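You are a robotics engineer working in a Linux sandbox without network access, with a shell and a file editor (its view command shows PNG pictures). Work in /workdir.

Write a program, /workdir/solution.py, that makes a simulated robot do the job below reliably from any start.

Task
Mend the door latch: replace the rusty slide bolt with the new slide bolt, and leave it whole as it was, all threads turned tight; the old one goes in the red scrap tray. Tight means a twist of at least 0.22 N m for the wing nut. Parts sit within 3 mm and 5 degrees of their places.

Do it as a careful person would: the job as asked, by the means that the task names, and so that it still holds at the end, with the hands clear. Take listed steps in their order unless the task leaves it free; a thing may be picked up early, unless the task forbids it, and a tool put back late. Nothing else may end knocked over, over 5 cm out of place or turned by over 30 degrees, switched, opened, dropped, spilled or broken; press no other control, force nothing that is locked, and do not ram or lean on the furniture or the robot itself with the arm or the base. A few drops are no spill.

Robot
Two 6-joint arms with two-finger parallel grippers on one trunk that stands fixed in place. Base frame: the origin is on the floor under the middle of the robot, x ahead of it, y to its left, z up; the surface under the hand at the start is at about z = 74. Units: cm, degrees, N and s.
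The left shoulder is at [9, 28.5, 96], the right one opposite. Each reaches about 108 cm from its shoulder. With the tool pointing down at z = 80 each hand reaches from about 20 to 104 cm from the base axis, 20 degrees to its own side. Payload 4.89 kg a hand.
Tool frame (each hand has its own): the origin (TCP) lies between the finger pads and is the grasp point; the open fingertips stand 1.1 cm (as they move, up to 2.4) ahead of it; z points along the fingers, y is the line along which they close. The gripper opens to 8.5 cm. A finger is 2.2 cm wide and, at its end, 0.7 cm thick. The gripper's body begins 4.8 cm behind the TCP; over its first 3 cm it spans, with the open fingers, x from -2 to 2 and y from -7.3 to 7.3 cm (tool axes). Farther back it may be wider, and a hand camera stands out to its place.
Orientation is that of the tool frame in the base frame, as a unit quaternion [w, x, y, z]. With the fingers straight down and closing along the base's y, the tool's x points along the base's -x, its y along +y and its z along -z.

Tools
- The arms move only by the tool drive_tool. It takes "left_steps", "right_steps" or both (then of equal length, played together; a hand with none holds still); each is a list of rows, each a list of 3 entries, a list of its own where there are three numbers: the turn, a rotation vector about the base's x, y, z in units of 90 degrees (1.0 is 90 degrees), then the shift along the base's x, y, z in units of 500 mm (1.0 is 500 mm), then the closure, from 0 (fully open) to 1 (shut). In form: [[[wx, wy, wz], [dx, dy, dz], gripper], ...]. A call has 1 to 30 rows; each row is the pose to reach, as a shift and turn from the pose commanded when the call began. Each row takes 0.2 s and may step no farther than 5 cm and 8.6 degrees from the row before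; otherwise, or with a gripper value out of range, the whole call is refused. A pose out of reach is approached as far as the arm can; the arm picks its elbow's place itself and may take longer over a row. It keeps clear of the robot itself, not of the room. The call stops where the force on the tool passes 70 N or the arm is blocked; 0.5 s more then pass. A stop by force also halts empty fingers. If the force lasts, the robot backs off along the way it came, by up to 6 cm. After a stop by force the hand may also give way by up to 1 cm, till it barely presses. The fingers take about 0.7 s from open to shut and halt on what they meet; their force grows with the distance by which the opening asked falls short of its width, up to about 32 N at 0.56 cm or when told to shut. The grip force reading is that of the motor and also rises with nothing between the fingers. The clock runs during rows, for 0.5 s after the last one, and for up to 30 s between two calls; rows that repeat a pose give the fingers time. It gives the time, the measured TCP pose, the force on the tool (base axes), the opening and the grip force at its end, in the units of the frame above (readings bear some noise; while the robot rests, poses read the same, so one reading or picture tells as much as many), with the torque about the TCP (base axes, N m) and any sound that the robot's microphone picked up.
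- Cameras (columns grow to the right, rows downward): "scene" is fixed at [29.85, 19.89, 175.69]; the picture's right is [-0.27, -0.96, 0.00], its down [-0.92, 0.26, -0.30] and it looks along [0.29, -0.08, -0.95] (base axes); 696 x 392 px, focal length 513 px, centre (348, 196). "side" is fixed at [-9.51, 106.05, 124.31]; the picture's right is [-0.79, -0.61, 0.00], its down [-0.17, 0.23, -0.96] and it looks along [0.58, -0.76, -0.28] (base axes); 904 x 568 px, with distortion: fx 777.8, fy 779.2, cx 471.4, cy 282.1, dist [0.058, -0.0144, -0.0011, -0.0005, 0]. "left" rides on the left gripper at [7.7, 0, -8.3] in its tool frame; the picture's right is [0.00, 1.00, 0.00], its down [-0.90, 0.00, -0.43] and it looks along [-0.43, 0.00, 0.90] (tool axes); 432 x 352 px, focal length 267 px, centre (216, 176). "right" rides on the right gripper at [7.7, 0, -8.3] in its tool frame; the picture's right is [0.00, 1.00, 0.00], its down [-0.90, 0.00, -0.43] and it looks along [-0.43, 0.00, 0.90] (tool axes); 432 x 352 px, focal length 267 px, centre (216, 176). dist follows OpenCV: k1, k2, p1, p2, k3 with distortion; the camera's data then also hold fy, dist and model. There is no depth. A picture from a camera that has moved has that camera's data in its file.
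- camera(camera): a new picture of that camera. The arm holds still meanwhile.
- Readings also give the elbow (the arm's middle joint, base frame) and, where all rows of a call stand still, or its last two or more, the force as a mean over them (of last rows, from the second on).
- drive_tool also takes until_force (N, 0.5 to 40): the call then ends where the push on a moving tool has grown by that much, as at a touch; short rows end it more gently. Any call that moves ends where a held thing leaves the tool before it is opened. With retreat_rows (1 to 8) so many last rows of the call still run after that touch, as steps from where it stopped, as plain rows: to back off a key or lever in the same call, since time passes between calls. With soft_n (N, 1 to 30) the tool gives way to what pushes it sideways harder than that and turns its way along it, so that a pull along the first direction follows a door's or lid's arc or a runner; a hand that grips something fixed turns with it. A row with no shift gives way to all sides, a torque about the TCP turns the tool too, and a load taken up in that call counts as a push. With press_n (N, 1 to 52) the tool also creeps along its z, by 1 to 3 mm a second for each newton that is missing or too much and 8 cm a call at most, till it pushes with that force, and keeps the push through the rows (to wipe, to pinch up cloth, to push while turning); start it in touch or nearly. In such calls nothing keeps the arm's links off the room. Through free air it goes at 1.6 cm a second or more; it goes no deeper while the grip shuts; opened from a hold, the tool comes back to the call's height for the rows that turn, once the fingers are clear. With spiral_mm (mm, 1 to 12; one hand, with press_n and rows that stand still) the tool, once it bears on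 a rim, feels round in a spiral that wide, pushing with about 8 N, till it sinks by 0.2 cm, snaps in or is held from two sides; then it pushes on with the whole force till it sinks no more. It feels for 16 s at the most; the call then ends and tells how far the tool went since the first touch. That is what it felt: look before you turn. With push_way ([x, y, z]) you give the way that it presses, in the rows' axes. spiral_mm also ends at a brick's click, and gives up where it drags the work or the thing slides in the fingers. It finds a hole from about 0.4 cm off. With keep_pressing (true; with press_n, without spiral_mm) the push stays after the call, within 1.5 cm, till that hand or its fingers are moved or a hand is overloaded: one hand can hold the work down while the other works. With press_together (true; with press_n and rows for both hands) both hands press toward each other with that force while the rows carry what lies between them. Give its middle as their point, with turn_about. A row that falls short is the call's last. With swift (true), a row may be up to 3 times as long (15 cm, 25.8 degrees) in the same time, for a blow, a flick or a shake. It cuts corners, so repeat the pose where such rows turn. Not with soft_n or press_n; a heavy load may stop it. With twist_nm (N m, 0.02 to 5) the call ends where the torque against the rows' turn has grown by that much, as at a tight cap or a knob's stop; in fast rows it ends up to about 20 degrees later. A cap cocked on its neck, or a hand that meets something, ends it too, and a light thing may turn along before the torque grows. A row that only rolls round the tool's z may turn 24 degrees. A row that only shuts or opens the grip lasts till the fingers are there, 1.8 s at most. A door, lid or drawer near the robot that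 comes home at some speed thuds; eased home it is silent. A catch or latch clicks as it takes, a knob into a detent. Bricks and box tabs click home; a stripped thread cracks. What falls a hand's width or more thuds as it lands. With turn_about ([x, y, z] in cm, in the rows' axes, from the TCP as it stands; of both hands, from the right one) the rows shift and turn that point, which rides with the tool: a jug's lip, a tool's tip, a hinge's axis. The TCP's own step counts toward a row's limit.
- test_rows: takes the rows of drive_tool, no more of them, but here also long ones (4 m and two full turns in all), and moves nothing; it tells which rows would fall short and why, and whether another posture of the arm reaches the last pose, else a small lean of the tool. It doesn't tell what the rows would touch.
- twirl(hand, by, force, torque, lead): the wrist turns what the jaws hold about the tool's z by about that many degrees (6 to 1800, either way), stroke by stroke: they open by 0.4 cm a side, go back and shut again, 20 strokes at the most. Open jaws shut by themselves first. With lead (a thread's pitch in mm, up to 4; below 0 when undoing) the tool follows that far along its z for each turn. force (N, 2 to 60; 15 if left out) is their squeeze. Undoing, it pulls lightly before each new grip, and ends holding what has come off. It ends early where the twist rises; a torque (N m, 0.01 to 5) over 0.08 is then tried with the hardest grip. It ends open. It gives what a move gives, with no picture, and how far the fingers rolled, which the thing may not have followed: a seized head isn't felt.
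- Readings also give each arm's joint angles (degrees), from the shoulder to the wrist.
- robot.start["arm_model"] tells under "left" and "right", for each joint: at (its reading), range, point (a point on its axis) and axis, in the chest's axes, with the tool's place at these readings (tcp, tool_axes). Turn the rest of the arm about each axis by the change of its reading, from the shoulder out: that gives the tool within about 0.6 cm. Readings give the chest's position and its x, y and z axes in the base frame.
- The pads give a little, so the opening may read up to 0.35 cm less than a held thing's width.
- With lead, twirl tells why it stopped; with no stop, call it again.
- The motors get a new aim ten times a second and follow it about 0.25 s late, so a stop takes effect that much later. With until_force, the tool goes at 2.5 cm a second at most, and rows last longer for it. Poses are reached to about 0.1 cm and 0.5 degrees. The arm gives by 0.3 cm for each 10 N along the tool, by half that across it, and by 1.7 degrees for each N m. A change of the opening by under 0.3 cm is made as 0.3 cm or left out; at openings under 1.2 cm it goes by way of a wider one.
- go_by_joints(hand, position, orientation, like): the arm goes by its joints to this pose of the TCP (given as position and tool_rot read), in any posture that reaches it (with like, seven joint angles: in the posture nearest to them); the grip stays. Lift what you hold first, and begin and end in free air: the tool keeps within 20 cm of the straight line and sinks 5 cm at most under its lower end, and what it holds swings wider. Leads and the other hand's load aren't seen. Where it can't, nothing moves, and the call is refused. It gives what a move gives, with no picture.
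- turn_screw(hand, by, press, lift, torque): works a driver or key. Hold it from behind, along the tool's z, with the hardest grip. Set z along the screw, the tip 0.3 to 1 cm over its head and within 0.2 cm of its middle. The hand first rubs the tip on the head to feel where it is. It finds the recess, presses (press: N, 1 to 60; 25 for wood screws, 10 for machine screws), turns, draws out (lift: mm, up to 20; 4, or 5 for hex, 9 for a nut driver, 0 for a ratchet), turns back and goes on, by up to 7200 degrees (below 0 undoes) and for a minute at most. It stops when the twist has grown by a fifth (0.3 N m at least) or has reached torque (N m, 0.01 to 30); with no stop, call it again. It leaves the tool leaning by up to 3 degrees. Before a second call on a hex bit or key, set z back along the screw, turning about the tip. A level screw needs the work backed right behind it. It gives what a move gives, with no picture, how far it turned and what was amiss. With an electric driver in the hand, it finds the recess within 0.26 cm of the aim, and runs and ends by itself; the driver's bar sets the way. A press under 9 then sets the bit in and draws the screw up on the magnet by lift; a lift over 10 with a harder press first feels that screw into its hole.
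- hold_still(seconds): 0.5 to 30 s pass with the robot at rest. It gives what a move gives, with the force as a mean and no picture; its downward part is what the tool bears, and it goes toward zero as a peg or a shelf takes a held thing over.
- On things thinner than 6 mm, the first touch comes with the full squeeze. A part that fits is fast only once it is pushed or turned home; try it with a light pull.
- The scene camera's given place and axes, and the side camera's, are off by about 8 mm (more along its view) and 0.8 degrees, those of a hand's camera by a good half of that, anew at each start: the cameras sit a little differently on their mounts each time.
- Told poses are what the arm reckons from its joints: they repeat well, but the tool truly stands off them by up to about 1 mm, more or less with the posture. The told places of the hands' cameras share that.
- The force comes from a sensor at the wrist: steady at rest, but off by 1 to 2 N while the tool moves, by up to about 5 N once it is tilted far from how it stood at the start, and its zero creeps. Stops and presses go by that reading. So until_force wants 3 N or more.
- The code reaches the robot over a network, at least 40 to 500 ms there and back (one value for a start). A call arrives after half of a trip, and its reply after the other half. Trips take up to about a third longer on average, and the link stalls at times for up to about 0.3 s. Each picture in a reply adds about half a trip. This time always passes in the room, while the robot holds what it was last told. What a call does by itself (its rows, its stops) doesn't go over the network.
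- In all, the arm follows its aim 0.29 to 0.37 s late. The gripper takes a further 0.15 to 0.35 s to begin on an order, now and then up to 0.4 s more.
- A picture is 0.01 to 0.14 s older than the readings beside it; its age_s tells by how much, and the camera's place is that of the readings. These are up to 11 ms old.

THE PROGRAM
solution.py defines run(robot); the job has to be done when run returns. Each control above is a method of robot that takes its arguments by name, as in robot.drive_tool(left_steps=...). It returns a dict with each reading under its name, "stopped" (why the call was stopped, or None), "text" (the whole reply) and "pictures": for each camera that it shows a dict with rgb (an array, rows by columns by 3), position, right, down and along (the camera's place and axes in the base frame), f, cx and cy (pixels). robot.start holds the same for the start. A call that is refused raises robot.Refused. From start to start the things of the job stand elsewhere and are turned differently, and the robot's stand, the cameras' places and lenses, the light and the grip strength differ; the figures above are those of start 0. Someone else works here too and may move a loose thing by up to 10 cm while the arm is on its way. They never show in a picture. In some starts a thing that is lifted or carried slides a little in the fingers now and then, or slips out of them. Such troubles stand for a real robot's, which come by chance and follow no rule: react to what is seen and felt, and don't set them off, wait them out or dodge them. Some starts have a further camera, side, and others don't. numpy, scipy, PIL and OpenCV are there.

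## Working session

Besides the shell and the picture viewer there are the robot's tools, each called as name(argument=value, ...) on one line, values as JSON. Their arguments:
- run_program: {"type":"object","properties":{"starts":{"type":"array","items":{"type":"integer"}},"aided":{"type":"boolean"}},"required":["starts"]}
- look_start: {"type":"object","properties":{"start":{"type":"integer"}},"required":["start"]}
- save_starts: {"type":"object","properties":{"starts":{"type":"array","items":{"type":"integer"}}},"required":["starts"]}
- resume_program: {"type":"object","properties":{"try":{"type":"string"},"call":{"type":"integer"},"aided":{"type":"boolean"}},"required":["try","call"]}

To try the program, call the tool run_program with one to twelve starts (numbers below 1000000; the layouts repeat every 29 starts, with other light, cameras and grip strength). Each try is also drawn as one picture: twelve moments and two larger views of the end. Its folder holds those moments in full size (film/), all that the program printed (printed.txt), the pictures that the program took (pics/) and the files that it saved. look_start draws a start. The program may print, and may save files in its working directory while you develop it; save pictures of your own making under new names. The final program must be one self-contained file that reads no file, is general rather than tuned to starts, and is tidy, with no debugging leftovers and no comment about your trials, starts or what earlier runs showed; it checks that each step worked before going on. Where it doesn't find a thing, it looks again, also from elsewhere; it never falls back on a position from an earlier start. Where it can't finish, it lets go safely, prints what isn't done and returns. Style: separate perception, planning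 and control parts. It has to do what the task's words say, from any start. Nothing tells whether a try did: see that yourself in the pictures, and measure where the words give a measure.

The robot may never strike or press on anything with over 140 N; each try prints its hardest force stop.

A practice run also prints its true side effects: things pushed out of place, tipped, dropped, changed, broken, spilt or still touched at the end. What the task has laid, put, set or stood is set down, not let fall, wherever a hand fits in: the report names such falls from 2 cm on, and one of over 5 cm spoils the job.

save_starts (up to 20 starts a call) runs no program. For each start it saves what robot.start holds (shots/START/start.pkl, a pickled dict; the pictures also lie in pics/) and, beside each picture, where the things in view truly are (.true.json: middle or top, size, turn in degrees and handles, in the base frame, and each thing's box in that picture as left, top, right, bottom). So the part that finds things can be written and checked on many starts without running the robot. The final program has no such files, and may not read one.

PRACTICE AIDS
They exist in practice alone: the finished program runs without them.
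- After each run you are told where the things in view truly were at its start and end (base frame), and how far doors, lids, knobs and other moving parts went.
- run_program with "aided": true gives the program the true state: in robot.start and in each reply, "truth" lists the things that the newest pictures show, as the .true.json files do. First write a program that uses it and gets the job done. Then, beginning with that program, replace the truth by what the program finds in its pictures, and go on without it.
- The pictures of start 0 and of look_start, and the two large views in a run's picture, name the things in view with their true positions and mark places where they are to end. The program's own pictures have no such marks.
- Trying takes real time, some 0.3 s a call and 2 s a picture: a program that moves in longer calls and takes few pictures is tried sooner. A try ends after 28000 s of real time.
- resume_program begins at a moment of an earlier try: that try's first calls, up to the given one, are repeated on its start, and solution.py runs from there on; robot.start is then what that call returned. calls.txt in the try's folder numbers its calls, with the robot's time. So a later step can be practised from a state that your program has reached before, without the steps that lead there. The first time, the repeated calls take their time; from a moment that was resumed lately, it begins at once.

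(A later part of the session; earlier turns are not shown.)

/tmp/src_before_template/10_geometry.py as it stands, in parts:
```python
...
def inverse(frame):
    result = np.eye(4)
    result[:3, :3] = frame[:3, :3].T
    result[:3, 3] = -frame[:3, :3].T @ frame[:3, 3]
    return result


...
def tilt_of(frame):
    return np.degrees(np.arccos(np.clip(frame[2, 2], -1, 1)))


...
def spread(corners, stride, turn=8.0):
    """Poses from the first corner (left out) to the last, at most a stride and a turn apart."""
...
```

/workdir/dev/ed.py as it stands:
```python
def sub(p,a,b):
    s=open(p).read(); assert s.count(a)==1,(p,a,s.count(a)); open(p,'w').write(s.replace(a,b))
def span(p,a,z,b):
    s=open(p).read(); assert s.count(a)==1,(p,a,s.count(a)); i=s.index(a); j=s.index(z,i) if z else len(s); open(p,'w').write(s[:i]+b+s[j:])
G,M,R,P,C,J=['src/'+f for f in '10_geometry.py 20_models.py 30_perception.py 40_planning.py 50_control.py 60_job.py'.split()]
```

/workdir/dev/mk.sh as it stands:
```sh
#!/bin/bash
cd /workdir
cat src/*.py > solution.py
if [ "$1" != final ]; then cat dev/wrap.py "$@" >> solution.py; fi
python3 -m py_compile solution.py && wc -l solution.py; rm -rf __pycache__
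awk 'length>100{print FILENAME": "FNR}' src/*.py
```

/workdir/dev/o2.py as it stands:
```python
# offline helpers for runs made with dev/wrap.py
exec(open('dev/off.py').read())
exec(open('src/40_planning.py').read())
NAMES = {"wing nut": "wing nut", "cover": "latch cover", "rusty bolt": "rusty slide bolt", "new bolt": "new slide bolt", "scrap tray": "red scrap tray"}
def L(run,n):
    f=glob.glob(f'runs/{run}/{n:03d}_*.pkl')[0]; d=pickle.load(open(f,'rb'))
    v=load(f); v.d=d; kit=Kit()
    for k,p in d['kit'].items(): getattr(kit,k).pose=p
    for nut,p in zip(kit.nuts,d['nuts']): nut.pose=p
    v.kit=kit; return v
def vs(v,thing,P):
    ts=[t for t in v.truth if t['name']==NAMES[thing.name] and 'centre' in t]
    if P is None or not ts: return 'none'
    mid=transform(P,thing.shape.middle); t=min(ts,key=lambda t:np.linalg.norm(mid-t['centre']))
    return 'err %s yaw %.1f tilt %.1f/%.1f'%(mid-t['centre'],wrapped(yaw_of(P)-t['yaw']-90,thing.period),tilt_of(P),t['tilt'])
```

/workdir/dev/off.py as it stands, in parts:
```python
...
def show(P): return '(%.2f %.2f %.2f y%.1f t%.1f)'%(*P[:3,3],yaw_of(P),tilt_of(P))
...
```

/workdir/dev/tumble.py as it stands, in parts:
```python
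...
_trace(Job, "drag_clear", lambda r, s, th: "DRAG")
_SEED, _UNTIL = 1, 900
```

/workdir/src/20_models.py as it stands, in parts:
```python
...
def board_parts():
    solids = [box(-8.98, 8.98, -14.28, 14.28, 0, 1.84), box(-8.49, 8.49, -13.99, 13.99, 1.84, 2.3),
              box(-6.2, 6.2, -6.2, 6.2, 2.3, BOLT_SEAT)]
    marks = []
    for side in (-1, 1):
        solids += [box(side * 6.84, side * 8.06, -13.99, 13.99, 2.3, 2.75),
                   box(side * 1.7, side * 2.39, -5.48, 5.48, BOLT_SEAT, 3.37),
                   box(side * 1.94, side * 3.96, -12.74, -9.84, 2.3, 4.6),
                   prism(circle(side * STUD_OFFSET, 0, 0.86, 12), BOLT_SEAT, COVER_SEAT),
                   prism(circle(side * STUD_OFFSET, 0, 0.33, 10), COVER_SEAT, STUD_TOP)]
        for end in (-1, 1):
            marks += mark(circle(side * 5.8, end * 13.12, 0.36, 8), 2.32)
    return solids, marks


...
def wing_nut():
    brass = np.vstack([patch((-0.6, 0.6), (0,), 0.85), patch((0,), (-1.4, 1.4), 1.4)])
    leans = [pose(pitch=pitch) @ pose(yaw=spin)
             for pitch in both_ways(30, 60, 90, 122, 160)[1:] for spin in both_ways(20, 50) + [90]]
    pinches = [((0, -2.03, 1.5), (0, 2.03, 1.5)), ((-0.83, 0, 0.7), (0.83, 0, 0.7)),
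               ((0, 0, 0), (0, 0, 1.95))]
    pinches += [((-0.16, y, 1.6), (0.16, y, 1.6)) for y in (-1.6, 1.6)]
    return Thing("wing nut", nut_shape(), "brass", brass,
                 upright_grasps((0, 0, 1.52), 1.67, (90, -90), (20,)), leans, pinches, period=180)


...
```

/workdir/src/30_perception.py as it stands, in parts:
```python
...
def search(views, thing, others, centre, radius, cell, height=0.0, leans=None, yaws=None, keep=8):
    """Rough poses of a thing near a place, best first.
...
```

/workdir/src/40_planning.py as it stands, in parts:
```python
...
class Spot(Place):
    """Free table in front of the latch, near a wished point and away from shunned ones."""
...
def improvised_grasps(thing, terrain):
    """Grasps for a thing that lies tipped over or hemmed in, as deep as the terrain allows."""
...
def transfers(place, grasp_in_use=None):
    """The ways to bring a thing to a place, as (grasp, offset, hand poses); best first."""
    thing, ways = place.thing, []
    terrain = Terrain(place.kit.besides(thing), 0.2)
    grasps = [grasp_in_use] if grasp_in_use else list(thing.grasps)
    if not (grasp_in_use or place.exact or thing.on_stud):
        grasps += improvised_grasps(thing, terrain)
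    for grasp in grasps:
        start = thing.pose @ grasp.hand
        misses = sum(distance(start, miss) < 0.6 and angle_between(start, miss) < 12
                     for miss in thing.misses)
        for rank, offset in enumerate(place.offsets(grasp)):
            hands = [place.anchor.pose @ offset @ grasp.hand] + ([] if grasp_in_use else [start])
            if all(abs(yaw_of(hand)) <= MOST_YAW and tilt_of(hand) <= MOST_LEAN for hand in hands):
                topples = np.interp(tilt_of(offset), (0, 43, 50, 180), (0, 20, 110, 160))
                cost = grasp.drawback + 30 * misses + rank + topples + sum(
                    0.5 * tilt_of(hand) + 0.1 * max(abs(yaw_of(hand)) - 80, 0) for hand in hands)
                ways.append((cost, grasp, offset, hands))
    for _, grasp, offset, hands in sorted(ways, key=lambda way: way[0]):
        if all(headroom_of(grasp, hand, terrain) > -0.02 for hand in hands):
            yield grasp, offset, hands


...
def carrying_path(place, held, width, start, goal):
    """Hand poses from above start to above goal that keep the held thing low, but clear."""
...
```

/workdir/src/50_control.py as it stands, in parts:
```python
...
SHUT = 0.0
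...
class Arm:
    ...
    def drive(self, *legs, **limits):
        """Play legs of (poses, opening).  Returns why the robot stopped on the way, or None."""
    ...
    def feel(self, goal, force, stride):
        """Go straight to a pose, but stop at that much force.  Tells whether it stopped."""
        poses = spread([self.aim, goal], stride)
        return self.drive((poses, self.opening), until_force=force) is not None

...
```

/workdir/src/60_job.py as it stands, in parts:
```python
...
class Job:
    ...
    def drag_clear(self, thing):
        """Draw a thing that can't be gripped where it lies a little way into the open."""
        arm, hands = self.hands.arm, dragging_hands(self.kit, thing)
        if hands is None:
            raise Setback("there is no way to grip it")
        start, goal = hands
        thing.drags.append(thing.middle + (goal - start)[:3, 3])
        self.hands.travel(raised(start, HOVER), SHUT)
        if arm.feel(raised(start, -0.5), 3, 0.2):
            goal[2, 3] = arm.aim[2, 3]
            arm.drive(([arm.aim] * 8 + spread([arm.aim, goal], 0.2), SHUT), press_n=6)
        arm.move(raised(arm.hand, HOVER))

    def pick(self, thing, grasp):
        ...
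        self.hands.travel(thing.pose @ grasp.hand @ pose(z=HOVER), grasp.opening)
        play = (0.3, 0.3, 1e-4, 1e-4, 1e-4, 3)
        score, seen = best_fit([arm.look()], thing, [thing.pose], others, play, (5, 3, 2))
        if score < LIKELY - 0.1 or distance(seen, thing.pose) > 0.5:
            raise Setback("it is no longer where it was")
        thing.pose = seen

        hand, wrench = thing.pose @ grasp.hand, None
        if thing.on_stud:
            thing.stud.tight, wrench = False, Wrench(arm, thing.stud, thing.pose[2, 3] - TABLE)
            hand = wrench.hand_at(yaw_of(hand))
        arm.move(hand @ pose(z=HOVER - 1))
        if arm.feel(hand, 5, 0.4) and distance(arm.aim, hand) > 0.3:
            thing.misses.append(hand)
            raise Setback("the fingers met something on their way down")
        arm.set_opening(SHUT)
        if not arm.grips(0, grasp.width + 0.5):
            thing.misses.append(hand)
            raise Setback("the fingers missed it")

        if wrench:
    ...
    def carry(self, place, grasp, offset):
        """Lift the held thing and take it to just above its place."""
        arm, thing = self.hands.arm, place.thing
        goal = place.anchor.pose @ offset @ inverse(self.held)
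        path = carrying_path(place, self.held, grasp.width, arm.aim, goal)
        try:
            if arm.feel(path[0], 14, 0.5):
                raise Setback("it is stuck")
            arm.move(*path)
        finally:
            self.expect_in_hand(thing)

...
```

```bash
cd /workdir; python3 dev/tb.py 021 | cut -c1-600; grep -n "70 N\|force on the tool pass\|blocked" -B12 -A8 runs/021_start374/log.txt | cut -c1-260 | head -60
```

```text
== runs/021_start365

 * [126 246] @(64,-13,2.6 t0 E0.3) g0.3/t0 @(48,-19,0.0 t0) OK 60
 * [225 404] @(65,-15,3.2 t92) DRAG @(67,-14,3.4 t92) DRAG @(66,-14,3.4 t102) DRAG @(66,-14,3.6 t114) DRAG @(66,-14,3.3 t96) DRAG @(66,-15,3.3 t89) DRAG @(65,-14,3.5 t116) DRAG @(65,-14,3.2 t92) DRAG @(66,-13,3.3 t88) DRAG @(66,-13,3.3 t87) DRAG @(66,-14,3.2 t95) g4.1/t36 @(47,-19,0.0 t0) OK 421
 * [432 851] @(67,-13,3.4 t85 E0.3) g4.1/t12 !pick:GONE @(67,-13,3.3 t103) g4.1/t45 !put:SLIP @(66,-12,3.3 t84) g3.9/t22 !put:SLIP @(53,-19,0.8 t88) g4.0/t39 @(47,-19,0.0 t0) OK 158
== runs/021_start366

 * [126 269] @(59,-6,3.3 t95) g4.1/t36 @(43,-9,0.0 t0) OK 56
 * [167 348] @(59,13,3.2 t92) g4.1/t34 @(43,-9,0.0 t0) OK 72
 * [217 440] @(61,-4,2.4 t0) g0.3/t0 @(43,-9,0.0 t0) OK 64
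 * [265 525] @(62,-2,3.2 t91) DRAG @(59,-2,3.2 t90) g1.9/t90 @(42,-9,1.0 t90) g4.0/t32 @(43,-9,0.0 t0) OK 138
 * [349 685] @(66,3,3.7 t0) g0.3/t0 @(43,-9,0.0 t0) OK 60
 * [396 768] @(66,5,4.6 t98) DRAG @(67,5,4.6 t90) DRAG @(67,6,3.7 t0) DRAG @(67,6,4.5 t67) g1.9/t79 @(44,-9,1.4 t124) g4.1/t42 @(42,-9,0.0 t0) OK 243
== runs/021_start367

 * [155 261] @(71,-1,3.3 t92) DRAG @(70,-2,3.3 t91) DRAG @(72,-1,3.2 t90) g4.1/t31 !pick:MISS @(72,-1,3.3 t91) g4.0/t33 @(53,-8,0.0 t0) OK 150
 * [254 432] @(70,-2,3.3 t95) DRAG @(71,-3,3.2 t92) DRAG @(70,-3,2.4 t1) g4.1/t0 @(52,-9,0.0 t0) OK 123
 * [337 571] @(77,12,3.2 t90) g4.0/t38 !put:SLIP @(77,12,3.3 t92) g4.0/t34 @(53,-9,0.0 t0) OK 76
 * [406 664] @(72,3,5.1 t123) g4.1/t87 @(52,-9,1.0 t93) g4.0/t34 @(53,-8,0.0 t0) OK 88
 * [478 770] @(70,-5,2.4 t0) g4.1/t0 @(53,-9,0.0 t0) OK 51
 * [526 839] @(60,6,1.4 t123) g4.1/t31 !put:SLIP @(53,-3,0.9 t90) g4.0/t32 @(53,-9,0.0 t0) OK 88
== runs/021_start368

 * [125 230] @(62,-2,3.3 t94) g4.1/t36 @(43,-8,0.0 t0) OK 61
 * [172 310] @(66,13,3.4 t0) g0.3/t0 @(42,-9,0.0 t0) OK 53
 * [220 381] @(59,-4,3.2 t66) g1.9/t78 @(44,-9,1.4 t123) g4.1/t42 @(42,-9,0.0 t0) OK 91
 * [291 492] @(59,9,3.7 t0) g1.67/t0 @(42,-9,0.0 t0) OK 43
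 * [332 552] @(61,12,2.6 t15) g0.3/t0 @(43,-9,0.0 t0) OK 54
 * [379 624] @(62,-2,3.2 t77) DRAG @(62,-3,3.1 t82) DRAG @(61,-2,3.3 t80) g1.9/t89 @(43,-9,1.0 t93) g4.0/t41 !put:SLIP @(40,-10,0.8 t90) g4.0/t32 @(43,-9,0.0 t0) OK 185
 * [502 829] @(60,-3,2.4 t1) g4.0/t0 @(43,-9,0.0 t0) OK 55
 * [550 901] @(60,-3,2.3 t2) g4.0/t0 @(43,-9,0.0 t0) OK 53
== runs/021_start369

 * [126 233] @(61,2,2.6 t0 E0.3) g0.3/t0 @(42,-4,0.0 t0) OK 54
 * [173 304] @(67,3,3.2 t89) g3.9/t29 @(42,-5,0.0 t0) OK 56
 * [220 379] @(62,17,3.2 t106 E0.3) DRAG @(61,17,3.7 t122) g1.8/t106 @(43,-4,0.9 t89) g4.0/t40 @(42,-4,0.0 t0) OK 138
 * [319 536] @(60,3,2.3 t3) g4.1/t0 @(42,-4,0.0 t0) OK 52
 * [366 604] @(60,3,3.4 t91) g1.9/t90 @(42,-4,0.8 t92) g4.0/t34 @(43,-4,0.0 t0) OK 82
 * [430 703] @(61,15,3.7 t0) g1.67/t0 @(43,-4,0.0 t0) OK 47
 * [477 767] @(58,2,3.2 t89) DRAG @(60,3,3.2 t77 E0.3) DRAG @(58,2,3.3 t91) DRAG @(59,2,3.1 t87) DRAG @(59,2,3.7 t122) DRAG @(58,0,3.1 t89) DRAG @(59,0,3.2 t89) g3.9/t51 @(43,-5,0.9 t90) g4.0/t32 @(43,-5,0.0 t0) OK 295
== runs/021_start370

 * [127 242] @(60,-13,3.1 t90) DRAG @(60,-12,3.2 t90) DRAG @(61,-13,3.2 t88) DRAG @(60,-12,3.3 t90) DRAG @(60,-13,3.8 t123) DRAG @(59,-12,3.1 t89) DRAG @(60,-13,3.7 t123) DRAG @(60,-13,3.7 t123) DRAG @(60,-12,3.8 t123) DRAG @(60,-14,3.8 t123) g4.1/t64 @(41,-19,1.4 t122) g4.1/t31 @(43,-19,0.0 t0) OK 420
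 * [340 682] @(60,-1,3.7 t0) g1.67/t0 @(43,-19,0.0 t0) OK 43
 * [381 744] @(60,-13,3.0 t56) DRAG @(59,-13,2.6 t0 E0.3) g0.3/t0 @(43,-19,0.0 t0) OK 91
 * [443 853] @(66,-14,4.2 t114) g3.9/t113 !put:SLIP @(44,-17,0.0 t0) OK 68
== runs/021_start371

 * [124 250] @(65,-4,3.7 t0) g1.67/t0 @(48,-14,0.0 t0) OK 47
 * [164 318] @(67,-7,3.2 t85) g4.1/t26 !put:SLIP @(44,-14,1.3 t120) g4.1/t28 @(47,-14,0.0 t0) OK 124
 * [245 470] @(68,-1,4.4 t63) DRAG @(67,-1,5.0 t121) g1.9/t105 @(48,-14,1.0 t94) g4.0/t35 @(48,-15,0.0 t0) OK 146
 * [336 638] @(66,-8,2.3 t3) g0.3/t0 @(47,-14,0.0 t0) OK 65
 * [384 723] @(67,-3,3.7 t0) g4.1/t0 @(47,-14,0.0 t0) OK 61
 * [431 803] @(64,-8,2.7 t82 E0.3) g1.9/t47 @(48,-13,0.8 t86) g4.0/t38 @(47,-14,0.0 t0) OK 152
== runs/021_start372

 * [127 246] @(75,5,3.7 t0) g0.3/t0 @(53,-14,0.0 t0) OK 51
 * [174 314] @(69,8,3.2 t90) DRAG @(70,11,3.0 t84) g1.9/t84 @(53,-14,1.0 t95) g4.0/t36 @(53,-14,0.0 t0) OK 133
 * [264 471] @(69,-8,2.3 t3) g4.1/t0 @(53,-14,0.0 t0) OK 61
 * [311 551] @(71,-8,3.2 t82) DRAG @(69,-10,3.1 t87) DRAG @(72,-8,3.1 t94) DRAG @(72,-8,3.0 t89) DRAG @(72,-9,3.1 t89) DRAG @(72,-9,3.1 t77) g4.1/t18 @(53,-14,0.0 t0) OK 228
 * [440 802] @(58,-7,0.8 t88) g4.0/t40 @(52,-14,0.0 t0) OK 55
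 * [487 877] @(69,-10,3.1 t88) g1.9/t90 @(53,-14,1.0 t91) g4.0/t33 @(53,-14,0.0 t0) OK 80
== runs/021_start373

 * [127 233] @(76,5,3.7 t0) g1.7/t0 @(53,-14,0.0 t0) OK 49
 * [174 299] @(68,7,3.4 t100) g4.1/t41 @(52,-14,0.8 t93) g4.0/t35 @(53,-13,0.0 t0) OK 111
 * [273 431] @(70,-8,2.3 t2) g0.3/t0 @(53,-14,0.0 t0) OK 51
 * [320 500] @(70,-8,3.1 t88) DRAG @(69,-6,3.1 t89) DRAG @(71,-8,3.2 t91) DRAG @(69,-8,3.2 t91) DRAG @(70,-6,3.1 t89) DRAG @(70,-7,3.2 t90) DRAG @(70,-8,3.1 t90) g4.1/t31 !put:it is stuck @(70,-8,3.1 t88) g4.1/t29 !put:it is stuck @(70,-8,3.1 t88) DRAG @(70,-7,3.7 t122) DRAG @(71,-7,3.1 t89) DRAG @(71,-7,3.2 t89) DRAG @(70,-8,3.0 t90) DRAG @(70,-8,3.2 t91) DRAG @(69,-6,3.2 t92) DRAG @(69,-6,3.3 t92) DRAG @(69,-6,3.2 t94) DRAG @(71,-8,3.2 t91) g4.1/t33 !put:it is stuck @(71,-8,3.1 t89) DRAG @(72,-7,3.3 t91) g4.1/t33 @(52,-14,0.0 t0) OK 685
== runs/021_start374

 * [125 218] @(67,16,3.7 t0) g1.67/t0 @(48,-4,0.0 t0) OK 40
 * [165 275] @(65,2,2.3 t2) g4.1/t0 @(47,-4,0.0 t0) OK 57
 * [213 348] @(64,-3,3.3 t91) g4.1/t17 @(48,-4,0.0 t0) OK 52
 * [261 418] @(65,3,2.3 t3) g0.3/t0 @(48,-4,0.0 t0) OK 54
 * [309 489] @(65,-0,3.3 t96) g4.0/t37 @(48,-4,0.0 t0) OK 52
 * [357 559] @(69,0,3.0 t53) DRAG @(69,0,3.1 t70) DRAG @(70,0,3.2 t76) DRAG @(70,0,3.0 t72) DRAG @(70,-0,3.2 t90) DRAG @(71,1,3.2 t92) DRAG
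== runs/021_start375

 * [126 265] @(66,-12,3.1 t88) DRAG @(64,-13,3.1 t91) DRAG @(66,-13,3.1 t87) DRAG @(65,-11,3.1 t89) DRAG @(65,-12,3.6 t122) DRAG @(65,-11,3.2 t89) DRAG @(65,-11,3.4 t96) DRAG @(64,-12,3.2 t91) DRAG @(66,-12,3.1 t91) DRAG @(65,-11,3.2 t92) DRAG @(64,-12,3.2 t92) DRAG @(65,-13,3.1 t91) DRAG @(65,-14,3.1 t91) DRAG @(64,-15,3.0 t88) DRAG @(64,-14,3.6 t123) DRAG @(64,-12,3.1 t87) DRAG @(65,-12,3.1 t87) DRAG @(65,-12,3.2 t88) DRAG @(65,-12,3.1 t89) DRAG @(64,-13,3.1 t92) DRAG @(63,-12,3.3 t76 E0.5)
== runs/021_start376

 * [126 240] @(59,-14,2.3 t1) g0.3/t0 @(43,-19,0.0 t0) OK 56
 * [174 313] @(61,-12,3.2 t87) g3.9/t30 @(43,-19,0.0 t0) OK 63
 * [223 396] @(59,-10,4.4 t88) g4.1/t0 @(42,-19,0.0 t0) OK 48
 * [264 462] @(61,-13,2.4 t6) g0.3/t0 @(42,-19,0.0 t0) OK 56
 * [312 537] @(59,-15,2.6 t0 E0.3) g4.1/t0 @(43,-19,0.0 t0) OK 54
 * [360 608] @(49,-5,1.4 t120) g4.1/t29 @(42,-19,0.0 t0) OK 65
 * [414 693] @(62,-12,3.0 t78) g3.9/t21 @(43,-19,0.0 t0) OK 64
 * [461 776] @(61,3,2.6 t0 E0.3) g0.3/t0 @(43,-19,0.0 t0) OK 48
 * [502 842] @(64,-6,4.5 t63) g4.0/t4 !put:SLIP @(44,-16,0.9 t96) g4.0/t38 @(43,-19,0.0 t0) OK 112
451-[381 600]    pic 086_confirm_l.pkl
452-[383 603]      l move<travel 11  (69.07 -0.71 87.97 y56.5 t0.2) w8.47 F [-0.8  0.3 -0.2] M [-0.04 -0.09 -0.01]  
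453-[384 603]    pic 087_confirm_l.pkl
454-[384 603] fits   wing nut n1 0.31 (68.73 0.02 76.88 y60.7 t58.1) cpu 0.0
455-[384 603] fits   wing nut n8 0.30 (69.85 -0.03 75.47 y84.1 t10.6) cpu 0.1
456-[384 603] fits   wing nut n16 0.54 (69.48 0.32 77.06 y58.0 t69.5) cpu 0.2
457-[384 603] recognise wing nut (69.48 0.32 77.06 y58.0 t69.5) cpu 3.0
458-[384 603] locate wing nut (69.48 0.32 77.06 y58.0 t69.5) err [ 0.06  0.02 -0.07] yaw -18.0 truetilt 70.0 cpu 3.1
459-[384 603] plan Spot wing nut -> None cpu 1.0
460-[384 603] plan Spot wing nut -> None cpu 1.1
461-[385 610]      l move<travel 10  (68.98 -0.67 85.15 y0.0 t0.1) w0.00 F [-0.2  0.1 -0.3] M [-0.02 -0.02  0.01]  
462-[386 616]      l feel<drag_clear 23 {'until_force': 3} (68.98 -0.65 80.85 y0.0 t0.1) w0.00 F [0.4 0.3 0.3] M [-0.04 -0.07  0.03] stopped in row 23 (left hand): the force on the tool changed 
463:[387 622]      l drag_clear<transfer 24 {'press_n': 6} (68.51 0.02 80.92 y0.7 t5.3) w0.00 F [ 3.2  0.1 -1.8] M [ 0.03 -0.12 -0.02] stopped in row 24 (left hand): the force on the tool passed  stops so far: 1, the hardest at 71 N
464-[388 623]      l move<drag_clear 3  (68.62 0.29 84.96 y1.3 t10.1) w0.00 F [-0.1 -0.3 -0.7] M [0.05 0.   0.01]  stops so far: 1, the hardest at 71 N
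465-[389 624]      l move<drag_clear 2  (68.49 0.05 85.00 y0.5 t5.2) w0.00 F [-0.2  0.4  0.1] M [-0.07  0.   -0.02]  stops so far: 1, the hardest at 71 N
466-[389 624] drag_clear DRAG cpu 0.2
467-[390 626]      l set_opening<let_go 3  (68.49 0.04 84.99 y0.5 t5.2) w2.48 F [-0.2  0.4  0.2] M [-0.07  0.01 -0.02]  stops so far: 1, the hardest at 71 N
468-[391 627]      l let_go<bring 3  (68.15 0.19 88.99 y0.5 t5.2) w2.48 F [-0.1 -0.4 -0.3] M [ 0.05 -0.02 -0.02]  stops so far: 1, the hardest at 71 N
469-[394 630]      l move<travel 4  (69.46 -0.67 87.99 y-16.8 t0.4) w8.53 F [-0.3  0.1  0.2] M [-0.02 -0.02  0.02]  stops so far: 1, the hardest at 71 N
470-[395 630]    pic 088_confirm_l.pkl
471-[397 632]      l move<travel 11  (69.46 -0.69 88.00 y58.0 t0.1) w8.53 F [-0.5  0.2  0.1] M [-0.03 -0.06 -0.01]  stops so far: 1, the hardest at 71 N
```

```bash
cd /workdir; grep -n "DRAG" runs/021_start374/log.txt | tail -1; awk '/DRAG/{n++} n>=7' runs/021_start374/log.txt | grep "pic \|fits\|recognise" | head -24 | cut -c1-130
cat > /tmp/t18.py <<'EOF'
exec(open('dev/o2.py').read())
import re,os
from multiprocessing import Pool
cases=[]
for d in sorted(glob.glob('runs/021_start*')+['runs/020_start354']):
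    run=os.path.basename(d); last=None; want=False
    for l in open(d+'/log.txt'):
        m=re.search(r'pic (\d+)_',l)
        if m:
            if want: cases.append((run,int(m[1]))); want=False
        if 'drag_clear DRAG' in l or 'drag_clear<transfer' in l: want=True
def one(c):
    v=L(*c); k=v.kit; th=k.nuts[1 if '020' in c[0] else 0]
    extra=[((0,s*1.92,1.07),(0,s*1.1,1.88)) for s in (-1,1)]
    th.pinches=np.vstack([th.pinches,extra])
    w=next(transfers(Spot(k,th,(-15,-14))),None)
    return c,show(inverse(k.board.pose)@th.pose),w and (float(w[0].width),round(w[0].drawback),round(tilt_of(w[2][1])),round(tilt_of(w[1])))
if __name__=='__main__':
    R=Pool(2).map(one,cases)
    print(len(R),'none',sum(r[2] is None for r in R))
    for r in R: print(r[0][0][-3:],r[0][1],r[1],r[2])
EOF
python3 /tmp/t18.py
```

```text
637:[523 887] drag_clear DRAG cpu 1.3
94 none 70
354 35 (-2.85 -9.40 3.35 y139.9 t95.0) (1.1, 19, 8, 31)
354 39 (-4.14 -9.65 3.19 y104.2 t91.9) (1.1, 36, 46, 118)
354 41 (-4.22 -9.88 3.25 y94.7 t94.4) (1.1, 42, 34, 111)
354 47 (-4.01 -9.84 3.23 y109.3 t92.3) (1.1, 19, 7, 39)
354 49 (-4.03 -9.86 3.27 y108.4 t94.1) (1.1, 19, 8, 40)
354 51 (-4.10 -9.71 3.49 y117.0 t103.8) (1.1, 19, 17, 39)
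354 53 (-4.06 -9.84 3.21 y111.4 t93.3) (1.2, 13, 20, 39)
354 63 (-3.82 -9.00 3.09 y6.2 t92.5) (1.1, 57, 6, 31)
365 56 (-4.72 -9.81 3.15 y157.6 t91.6) (1.1, 19, 6, 29)
365 58 (-2.74 -8.80 3.39 y172.9 t92.0) (1.1, 56, 9, 29)
365 62 (-3.24 -9.16 3.43 y119.1 t102.1) None
365 64 (-3.42 -8.61 3.59 y136.2 t114.2) None
365 66 (-3.44 -9.20 3.29 y118.6 t95.9) None
365 68 (-3.59 -9.72 3.27 y103.8 t89.2) (1.1, 29, 46, 24)
365 70 (-4.05 -9.31 3.48 y90.9 t115.9) None
365 72 (-4.89 -9.48 3.20 y68.5 t91.7) None
365 76 (-3.65 -8.32 3.26 y104.1 t87.8) None
365 78 (-3.60 -8.29 3.26 y103.3 t87.3) None
366 64 (-2.36 -6.78 3.16 y24.1 t91.1) (1.2, 60, 13, 24)
366 93 (1.54 0.29 4.63 y80.8 t97.8) None
366 97 (2.33 -0.03 4.60 y36.7 t90.3) None
366 99 (2.21 1.15 3.72 y40.6 t0.0) None
367 39 (-3.34 -6.47 3.30 y95.4 t91.6) None
367 41 (-4.48 -7.21 3.29 y96.0 t91.4) None
367 57 (-4.65 -7.13 3.33 y115.9 t94.7) None
367 61 (-3.66 -7.93 3.24 y83.1 t92.5) None
368 91 (-2.23 -7.26 3.23 y127.5 t77.2) None
368 93 (-2.15 -7.86 3.13 y131.8 t81.5) (1.1, 79, 5, 29)
369 55 (-2.55 6.59 3.18 y108.6 t106.2) None
369 113 (-6.01 -7.87 3.20 y121.7 t88.6) None
369 115 (-4.21 -6.85 3.21 y141.0 t77.4) (1.2, 38, 35, 28)
369 117 (-6.17 -8.07 3.27 y153.9 t91.3) None
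369 121 (-5.84 -7.67 3.06 y127.3 t86.7) None
369 123 (-5.57 -8.03 3.66 y140.4 t121.5) None
369 127 (-6.23 -9.68 3.09 y-177.6 t88.8) None
370 33 (-4.75 -7.57 3.13 y117.2 t89.9) None
370 37 (-4.75 -6.87 3.20 y84.1 t89.9) (1.1, 19, 16, 28)
370 39 (-3.16 -7.78 3.22 y79.1 t87.5) None
370 41 (-4.42 -6.91 3.30 y75.9 t90.4) (1.2, 28, 47, 18)
370 45 (-4.64 -7.48 3.76 y101.6 t122.6) None
370 47 (-5.27 -6.84 3.14 y123.3 t88.9) None
370 49 (-4.91 -7.43 3.70 y106.9 t122.8) None
370 51 (-4.57 -7.72 3.71 y106.5 t122.7) None
370 53 (-4.63 -7.24 3.81 y104.4 t123.0) None
370 80 (-5.04 -7.91 3.00 y143.6 t56.0) (1.2, 25, 35, 13)
371 60 (-1.51 -0.69 4.38 y92.4 t63.0) (1.2, 29, 33, 11)
372 44 (-5.88 8.30 3.18 y84.9 t90.4) None
372 73 (-3.71 -8.48 3.20 y72.9 t82.0) None
372 75 (-5.12 -9.59 3.08 y57.0 t86.9) None
372 77 (-2.77 -8.19 3.11 y75.8 t94.1) None
372 79 (-2.97 -8.30 3.03 y77.1 t89.1) None
372 81 (-2.27 -9.04 3.11 y68.1 t89.1) None
373 74 (-4.63 -7.86 3.10 y107.0 t88.0) None
373 76 (-5.70 -6.48 3.07 y97.1 t89.3) (1.1, 19, 6, 27)
373 78 (-3.34 -7.86 3.17 y81.8 t90.7) None
373 82 (-5.38 -8.27 3.23 y127.2 t91.2) None
373 86 (-4.34 -6.48 3.08 y99.9 t89.3) None
373 90 (-5.02 -6.67 3.19 y137.3 t90.4) None
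373 100 (-4.81 -8.45 3.09 y137.6 t87.6) None
373 102 (-4.95 -7.38 3.65 y123.3 t122.3) None
373 106 (-3.91 -7.07 3.10 y91.2 t89.3) None
373 108 (-3.85 -7.10 3.15 y90.2 t89.1) None
373 112 (-4.24 -7.93 3.02 y133.0 t90.0) None
373 114 (-4.44 -7.78 3.22 y129.2 t91.3) None
373 116 (-5.42 -6.35 3.18 y129.9 t91.9) None
373 118 (-5.31 -6.39 3.26 y123.1 t92.1) None
373 120 (-5.37 -6.43 3.19 y127.0 t94.0) None
373 126 (-3.32 -7.71 3.14 y113.5 t89.3) None
374 86 (-0.75 -9.96 3.05 y56.5 t52.8) (1.2, 28, 2, 16)
374 88 (-0.02 -9.70 3.06 y57.9 t69.5) None
374 96 (0.09 -9.70 3.20 y56.8 t76.3) None
374 98 (0.30 -9.93 3.03 y46.8 t72.0) None
374 108 (0.71 -10.03 3.19 y42.0 t90.1) None
374 118 (1.06 -9.34 3.20 y33.3 t91.5) None
375 33 (-3.46 -7.30 3.06 y128.9 t88.2) None
375 35 (-5.36 -7.69 3.11 y138.1 t90.8) None
375 39 (-3.84 -7.56 3.08 y98.0 t87.1) None
375 41 (-4.89 -6.43 3.13 y88.7 t89.4) (1.1, 19, 5, 28)
375 43 (-4.73 -7.11 3.63 y112.7 t122.1) None
375 47 (-4.62 -6.52 3.22 y83.9 t89.4) (1.1, 19, 6, 27)
375 49 (-4.26 -6.31 3.44 y81.2 t95.8) (1.1, 25, 17, 43)
375 53 (-5.13 -7.04 3.21 y116.8 t91.3) None
375 57 (-3.74 -6.77 3.13 y83.8 t91.4) None
375 59 (-4.60 -6.22 3.21 y69.7 t92.0) (1.1, 19, 7, 29)
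375 63 (-5.04 -6.84 3.23 y119.2 t91.9) None
375 65 (-4.63 -8.50 3.12 y136.4 t91.0) None
375 67 (-4.90 -9.11 3.14 y153.8 t90.9) None
375 69 (-5.21 -9.70 3.03 y168.4 t87.8) None
375 71 (-5.31 -8.69 3.59 y149.8 t122.8) None
375 73 (-5.46 -7.37 3.11 y140.2 t86.6) None
375 75 (-4.24 -7.03 3.08 y124.8 t86.6) None
375 77 (-4.34 -7.02 3.22 y123.4 t87.8) None
375 79 (-4.60 -7.30 3.13 y139.9 t88.9) None
375 81 (-5.75 -8.09 3.09 y153.4 t92.3) None
```

```bash
cd /workdir; cat > /tmp/e5.py <<'EOF'
exec(open('dev/ed.py').read())
sub(M,"""    pinches += [((-0.16, y, 1.6), (0.16, y, 1.6)) for y in (-1.6, 1.6)]
""","""    for side in (-1, 1):
        pinches += [((-0.16, side * 1.6, 1.6), (0.16, side * 1.6, 1.6)),
                    ((0, side * 1.92, 1.07), (0, side * 1.1, 1.88))]
""")
sub(P,"""    if not (grasp_in_use or place.exact or thing.on_stud):
        grasps += improvised_grasps(thing, terrain)
""","""    if thing.on_stud:
        grasps = [grasp for grasp in grasps if tilt_of(grasp.hand) < 5]
    elif not (grasp_in_use or place.exact):
        grasps += improvised_grasps(thing, terrain)
""")
sub(J,"""            arm.drive(([arm.aim] * 8 + spread([arm.aim, goal], 0.2), SHUT), press_n=6)
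""","""            poses = [arm.aim] * 8 + spread([arm.aim, goal], 0.2)
            arm.drive((poses, SHUT), press_n=6, until_force=14)
""")
sub(J,"""        goal = place.anchor.pose @ offset @ inverse(self.held)
        path = carrying_path(place, self.held, grasp.width, arm.aim, goal)
        try:
            if arm.feel(path[0], 14, 0.5):
""","""        start, goal = arm.aim, place.anchor.pose @ offset @ inverse(self.held)
        path = carrying_path(place, self.held, grasp.width, start, goal)
        try:
            if arm.feel(path[0], 14, 0.5):
                thing.misses.append(start)
""")
EOF
python3 /tmp/e5.py; sed -i 's/^_SEED, _UNTIL = 1, 900/_SEED, _UNTIL = 2, 900/' dev/tumble.py; dev/mk.sh dev/tumble.py; grep -n "pic " runs/021_start374/log.txt | awk -F'[][ ]' '$2>=523 && $2<=545' | cut -c1-60;  sed -n 637,670p runs/021_start374/log.txt | grep "fits\|recog" | cut -c1-120
```

```text
1849 solution.py
641:[529 892]    pic 118_confirm_l.pkl
643:[532 896]    pic 119_confirm_l.pkl
649:[535 902]    pic 120_locate_l.pkl
651:[538 906]    pic 121_locate_l.pkl
658:[542 917]    pic 122_locate_r.pkl
660:[545 920]    pic 123_locate_r.pkl
[532 896] fits   wing nut n1 0.49 (70.20 0.68 77.30 y60.9 t88.9) cpu 0.0
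[532 896] fits   wing nut n8 0.32 (70.00 0.53 75.44 y97.2 t13.1) cpu 0.2
[532 896] fits   wing nut n16 0.50 (70.19 0.68 77.31 y62.7 t88.7) cpu 0.3
[532 896] recognise wing nut None cpu 3.4
[538 906] fits   wing nut n0 0.00 None cpu 0.0
[538 906] fits   wing nut n8 0.30 (70.30 -0.12 76.18 y96.9 t9.9) cpu 0.2
[538 906] fits   wing nut n16 0.46 (70.30 0.73 77.30 y59.5 t94.5) cpu 0.3
[538 906] recognise wing nut None cpu 3.6
[545 920] fits   wing nut n0 0.00 None cpu 0.0
[545 920] fits   wing nut n8 0.31 (70.35 0.29 76.03 y4.6 t8.0) cpu 0.1
[545 920] fits   wing nut n16 0.49 (71.26 1.41 75.78 y150.4 t90.1) cpu 0.2
[545 920] recognise wing nut None cpu 2.5
[552 934] fits   wing nut n0 0.00 None cpu 0.0
```

```bash
cd /workdir; ls; ls dev src; wc -l src/*; cat dev/mk.sh; cat dev/tumble.py
```

```text
dev
pics
runs
shots
solution.py
src
start0
v
dev:
aided1.py
cov.py
crop.py
dims.json
ed.py
inject.py
lib0.py
lib1.py
mfit.py
mfit2.py
mfit3.py
mfit4.py
mk.sh
mont.py
mounts.pkl
mounts_full.pkl
o2.py
off.py
pk.py
sm.py
summ.py
tb.py
tl.py
tumble.py
wrap.py

src:
00_head.py
10_geometry.py
20_models.py
30_perception.py
40_planning.py
50_control.py
60_job.py
   13 src/00_head.py
  189 src/10_geometry.py
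  239 src/20_models.py
  403 src/30_perception.py
  249 src/40_planning.py
  107 src/50_control.py
  520 src/60_job.py
 1720 total
#!/bin/bash
cd /workdir
cat src/*.py > solution.py
if [ "$1" != final ]; then cat dev/wrap.py "$@" >> solution.py; fi
python3 -m py_compile solution.py && wc -l solution.py; rm -rf __pycache__
awk 'length>100{print FILENAME": "FNR}' src/*.py


# ---- practice only: tumble a nut near the latch again and again, to exercise the recovery ----
def _tumble(self):
    kit, hands, nut = self.kit, self.hands, self.kit.nuts[0]
    rng = np.random.default_rng(int(abs(hands.robot.start["left_position"][0]) * 1000) + _SEED)
    self.bring(self.spot(nut))
    while _S["clock"] < _UNTIL:
        place = self.spot(nut)
        try:
            flip = rng.choice([-1, 1])
            for g in [Grasp(pose(0, 0, 1.5, yaw, 28 * flip) @ pose(z=1.7), (0, 0, 1.5), 4.1) for yaw in (0, 180)]:
                if abs(yaw_of(nut.pose @ g.hand)) <= 90: break
            self.pick(nut, g); arm = hands.arm
            p = np.array([-3.8, -7.8]) + rng.normal(0, 1.0, 2) if rng.random() < 0.5 else rng.uniform((-6, -10), (3, 8))
            hand = pose(*transform(kit.board.pose, (*p, 14)), rng.uniform(-100, 100), -flip * rng.uniform(30, 42))
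            terrain = Terrain(kit.besides(nut), 1.0)
            low = raised(hand, max(0.8 - terrain.headroom(nut.shape, hand @ self.held), 0.5 - terrain.headroom(gripper_shape(5.5, True), hand)))
            hands.travel(low, SHUT); nut.pose = arm.hand @ self.held; self.held = None
            arm.set_opening(5.5); arm.move(raised(arm.aim, 5))
            _log("INJECT", _sh(inverse(kit.board.pose) @ nut.pose))
        except Setback as e:
            _log("harness setback", e); self.let_go()
        t = _S["clock"]
        self.bring(self.spot(nut))
        _log("RECOVERED in %.0f s" % (_S["clock"] - t))
    raise Failure("harness done")
Job.steps = lambda self: [("survey", self.finder.survey), ("tumble", lambda: _tumble(self))]
_trace(Job, "drag_clear", lambda r, s, th: "DRAG")
_SEED, _UNTIL = 2, 900
```

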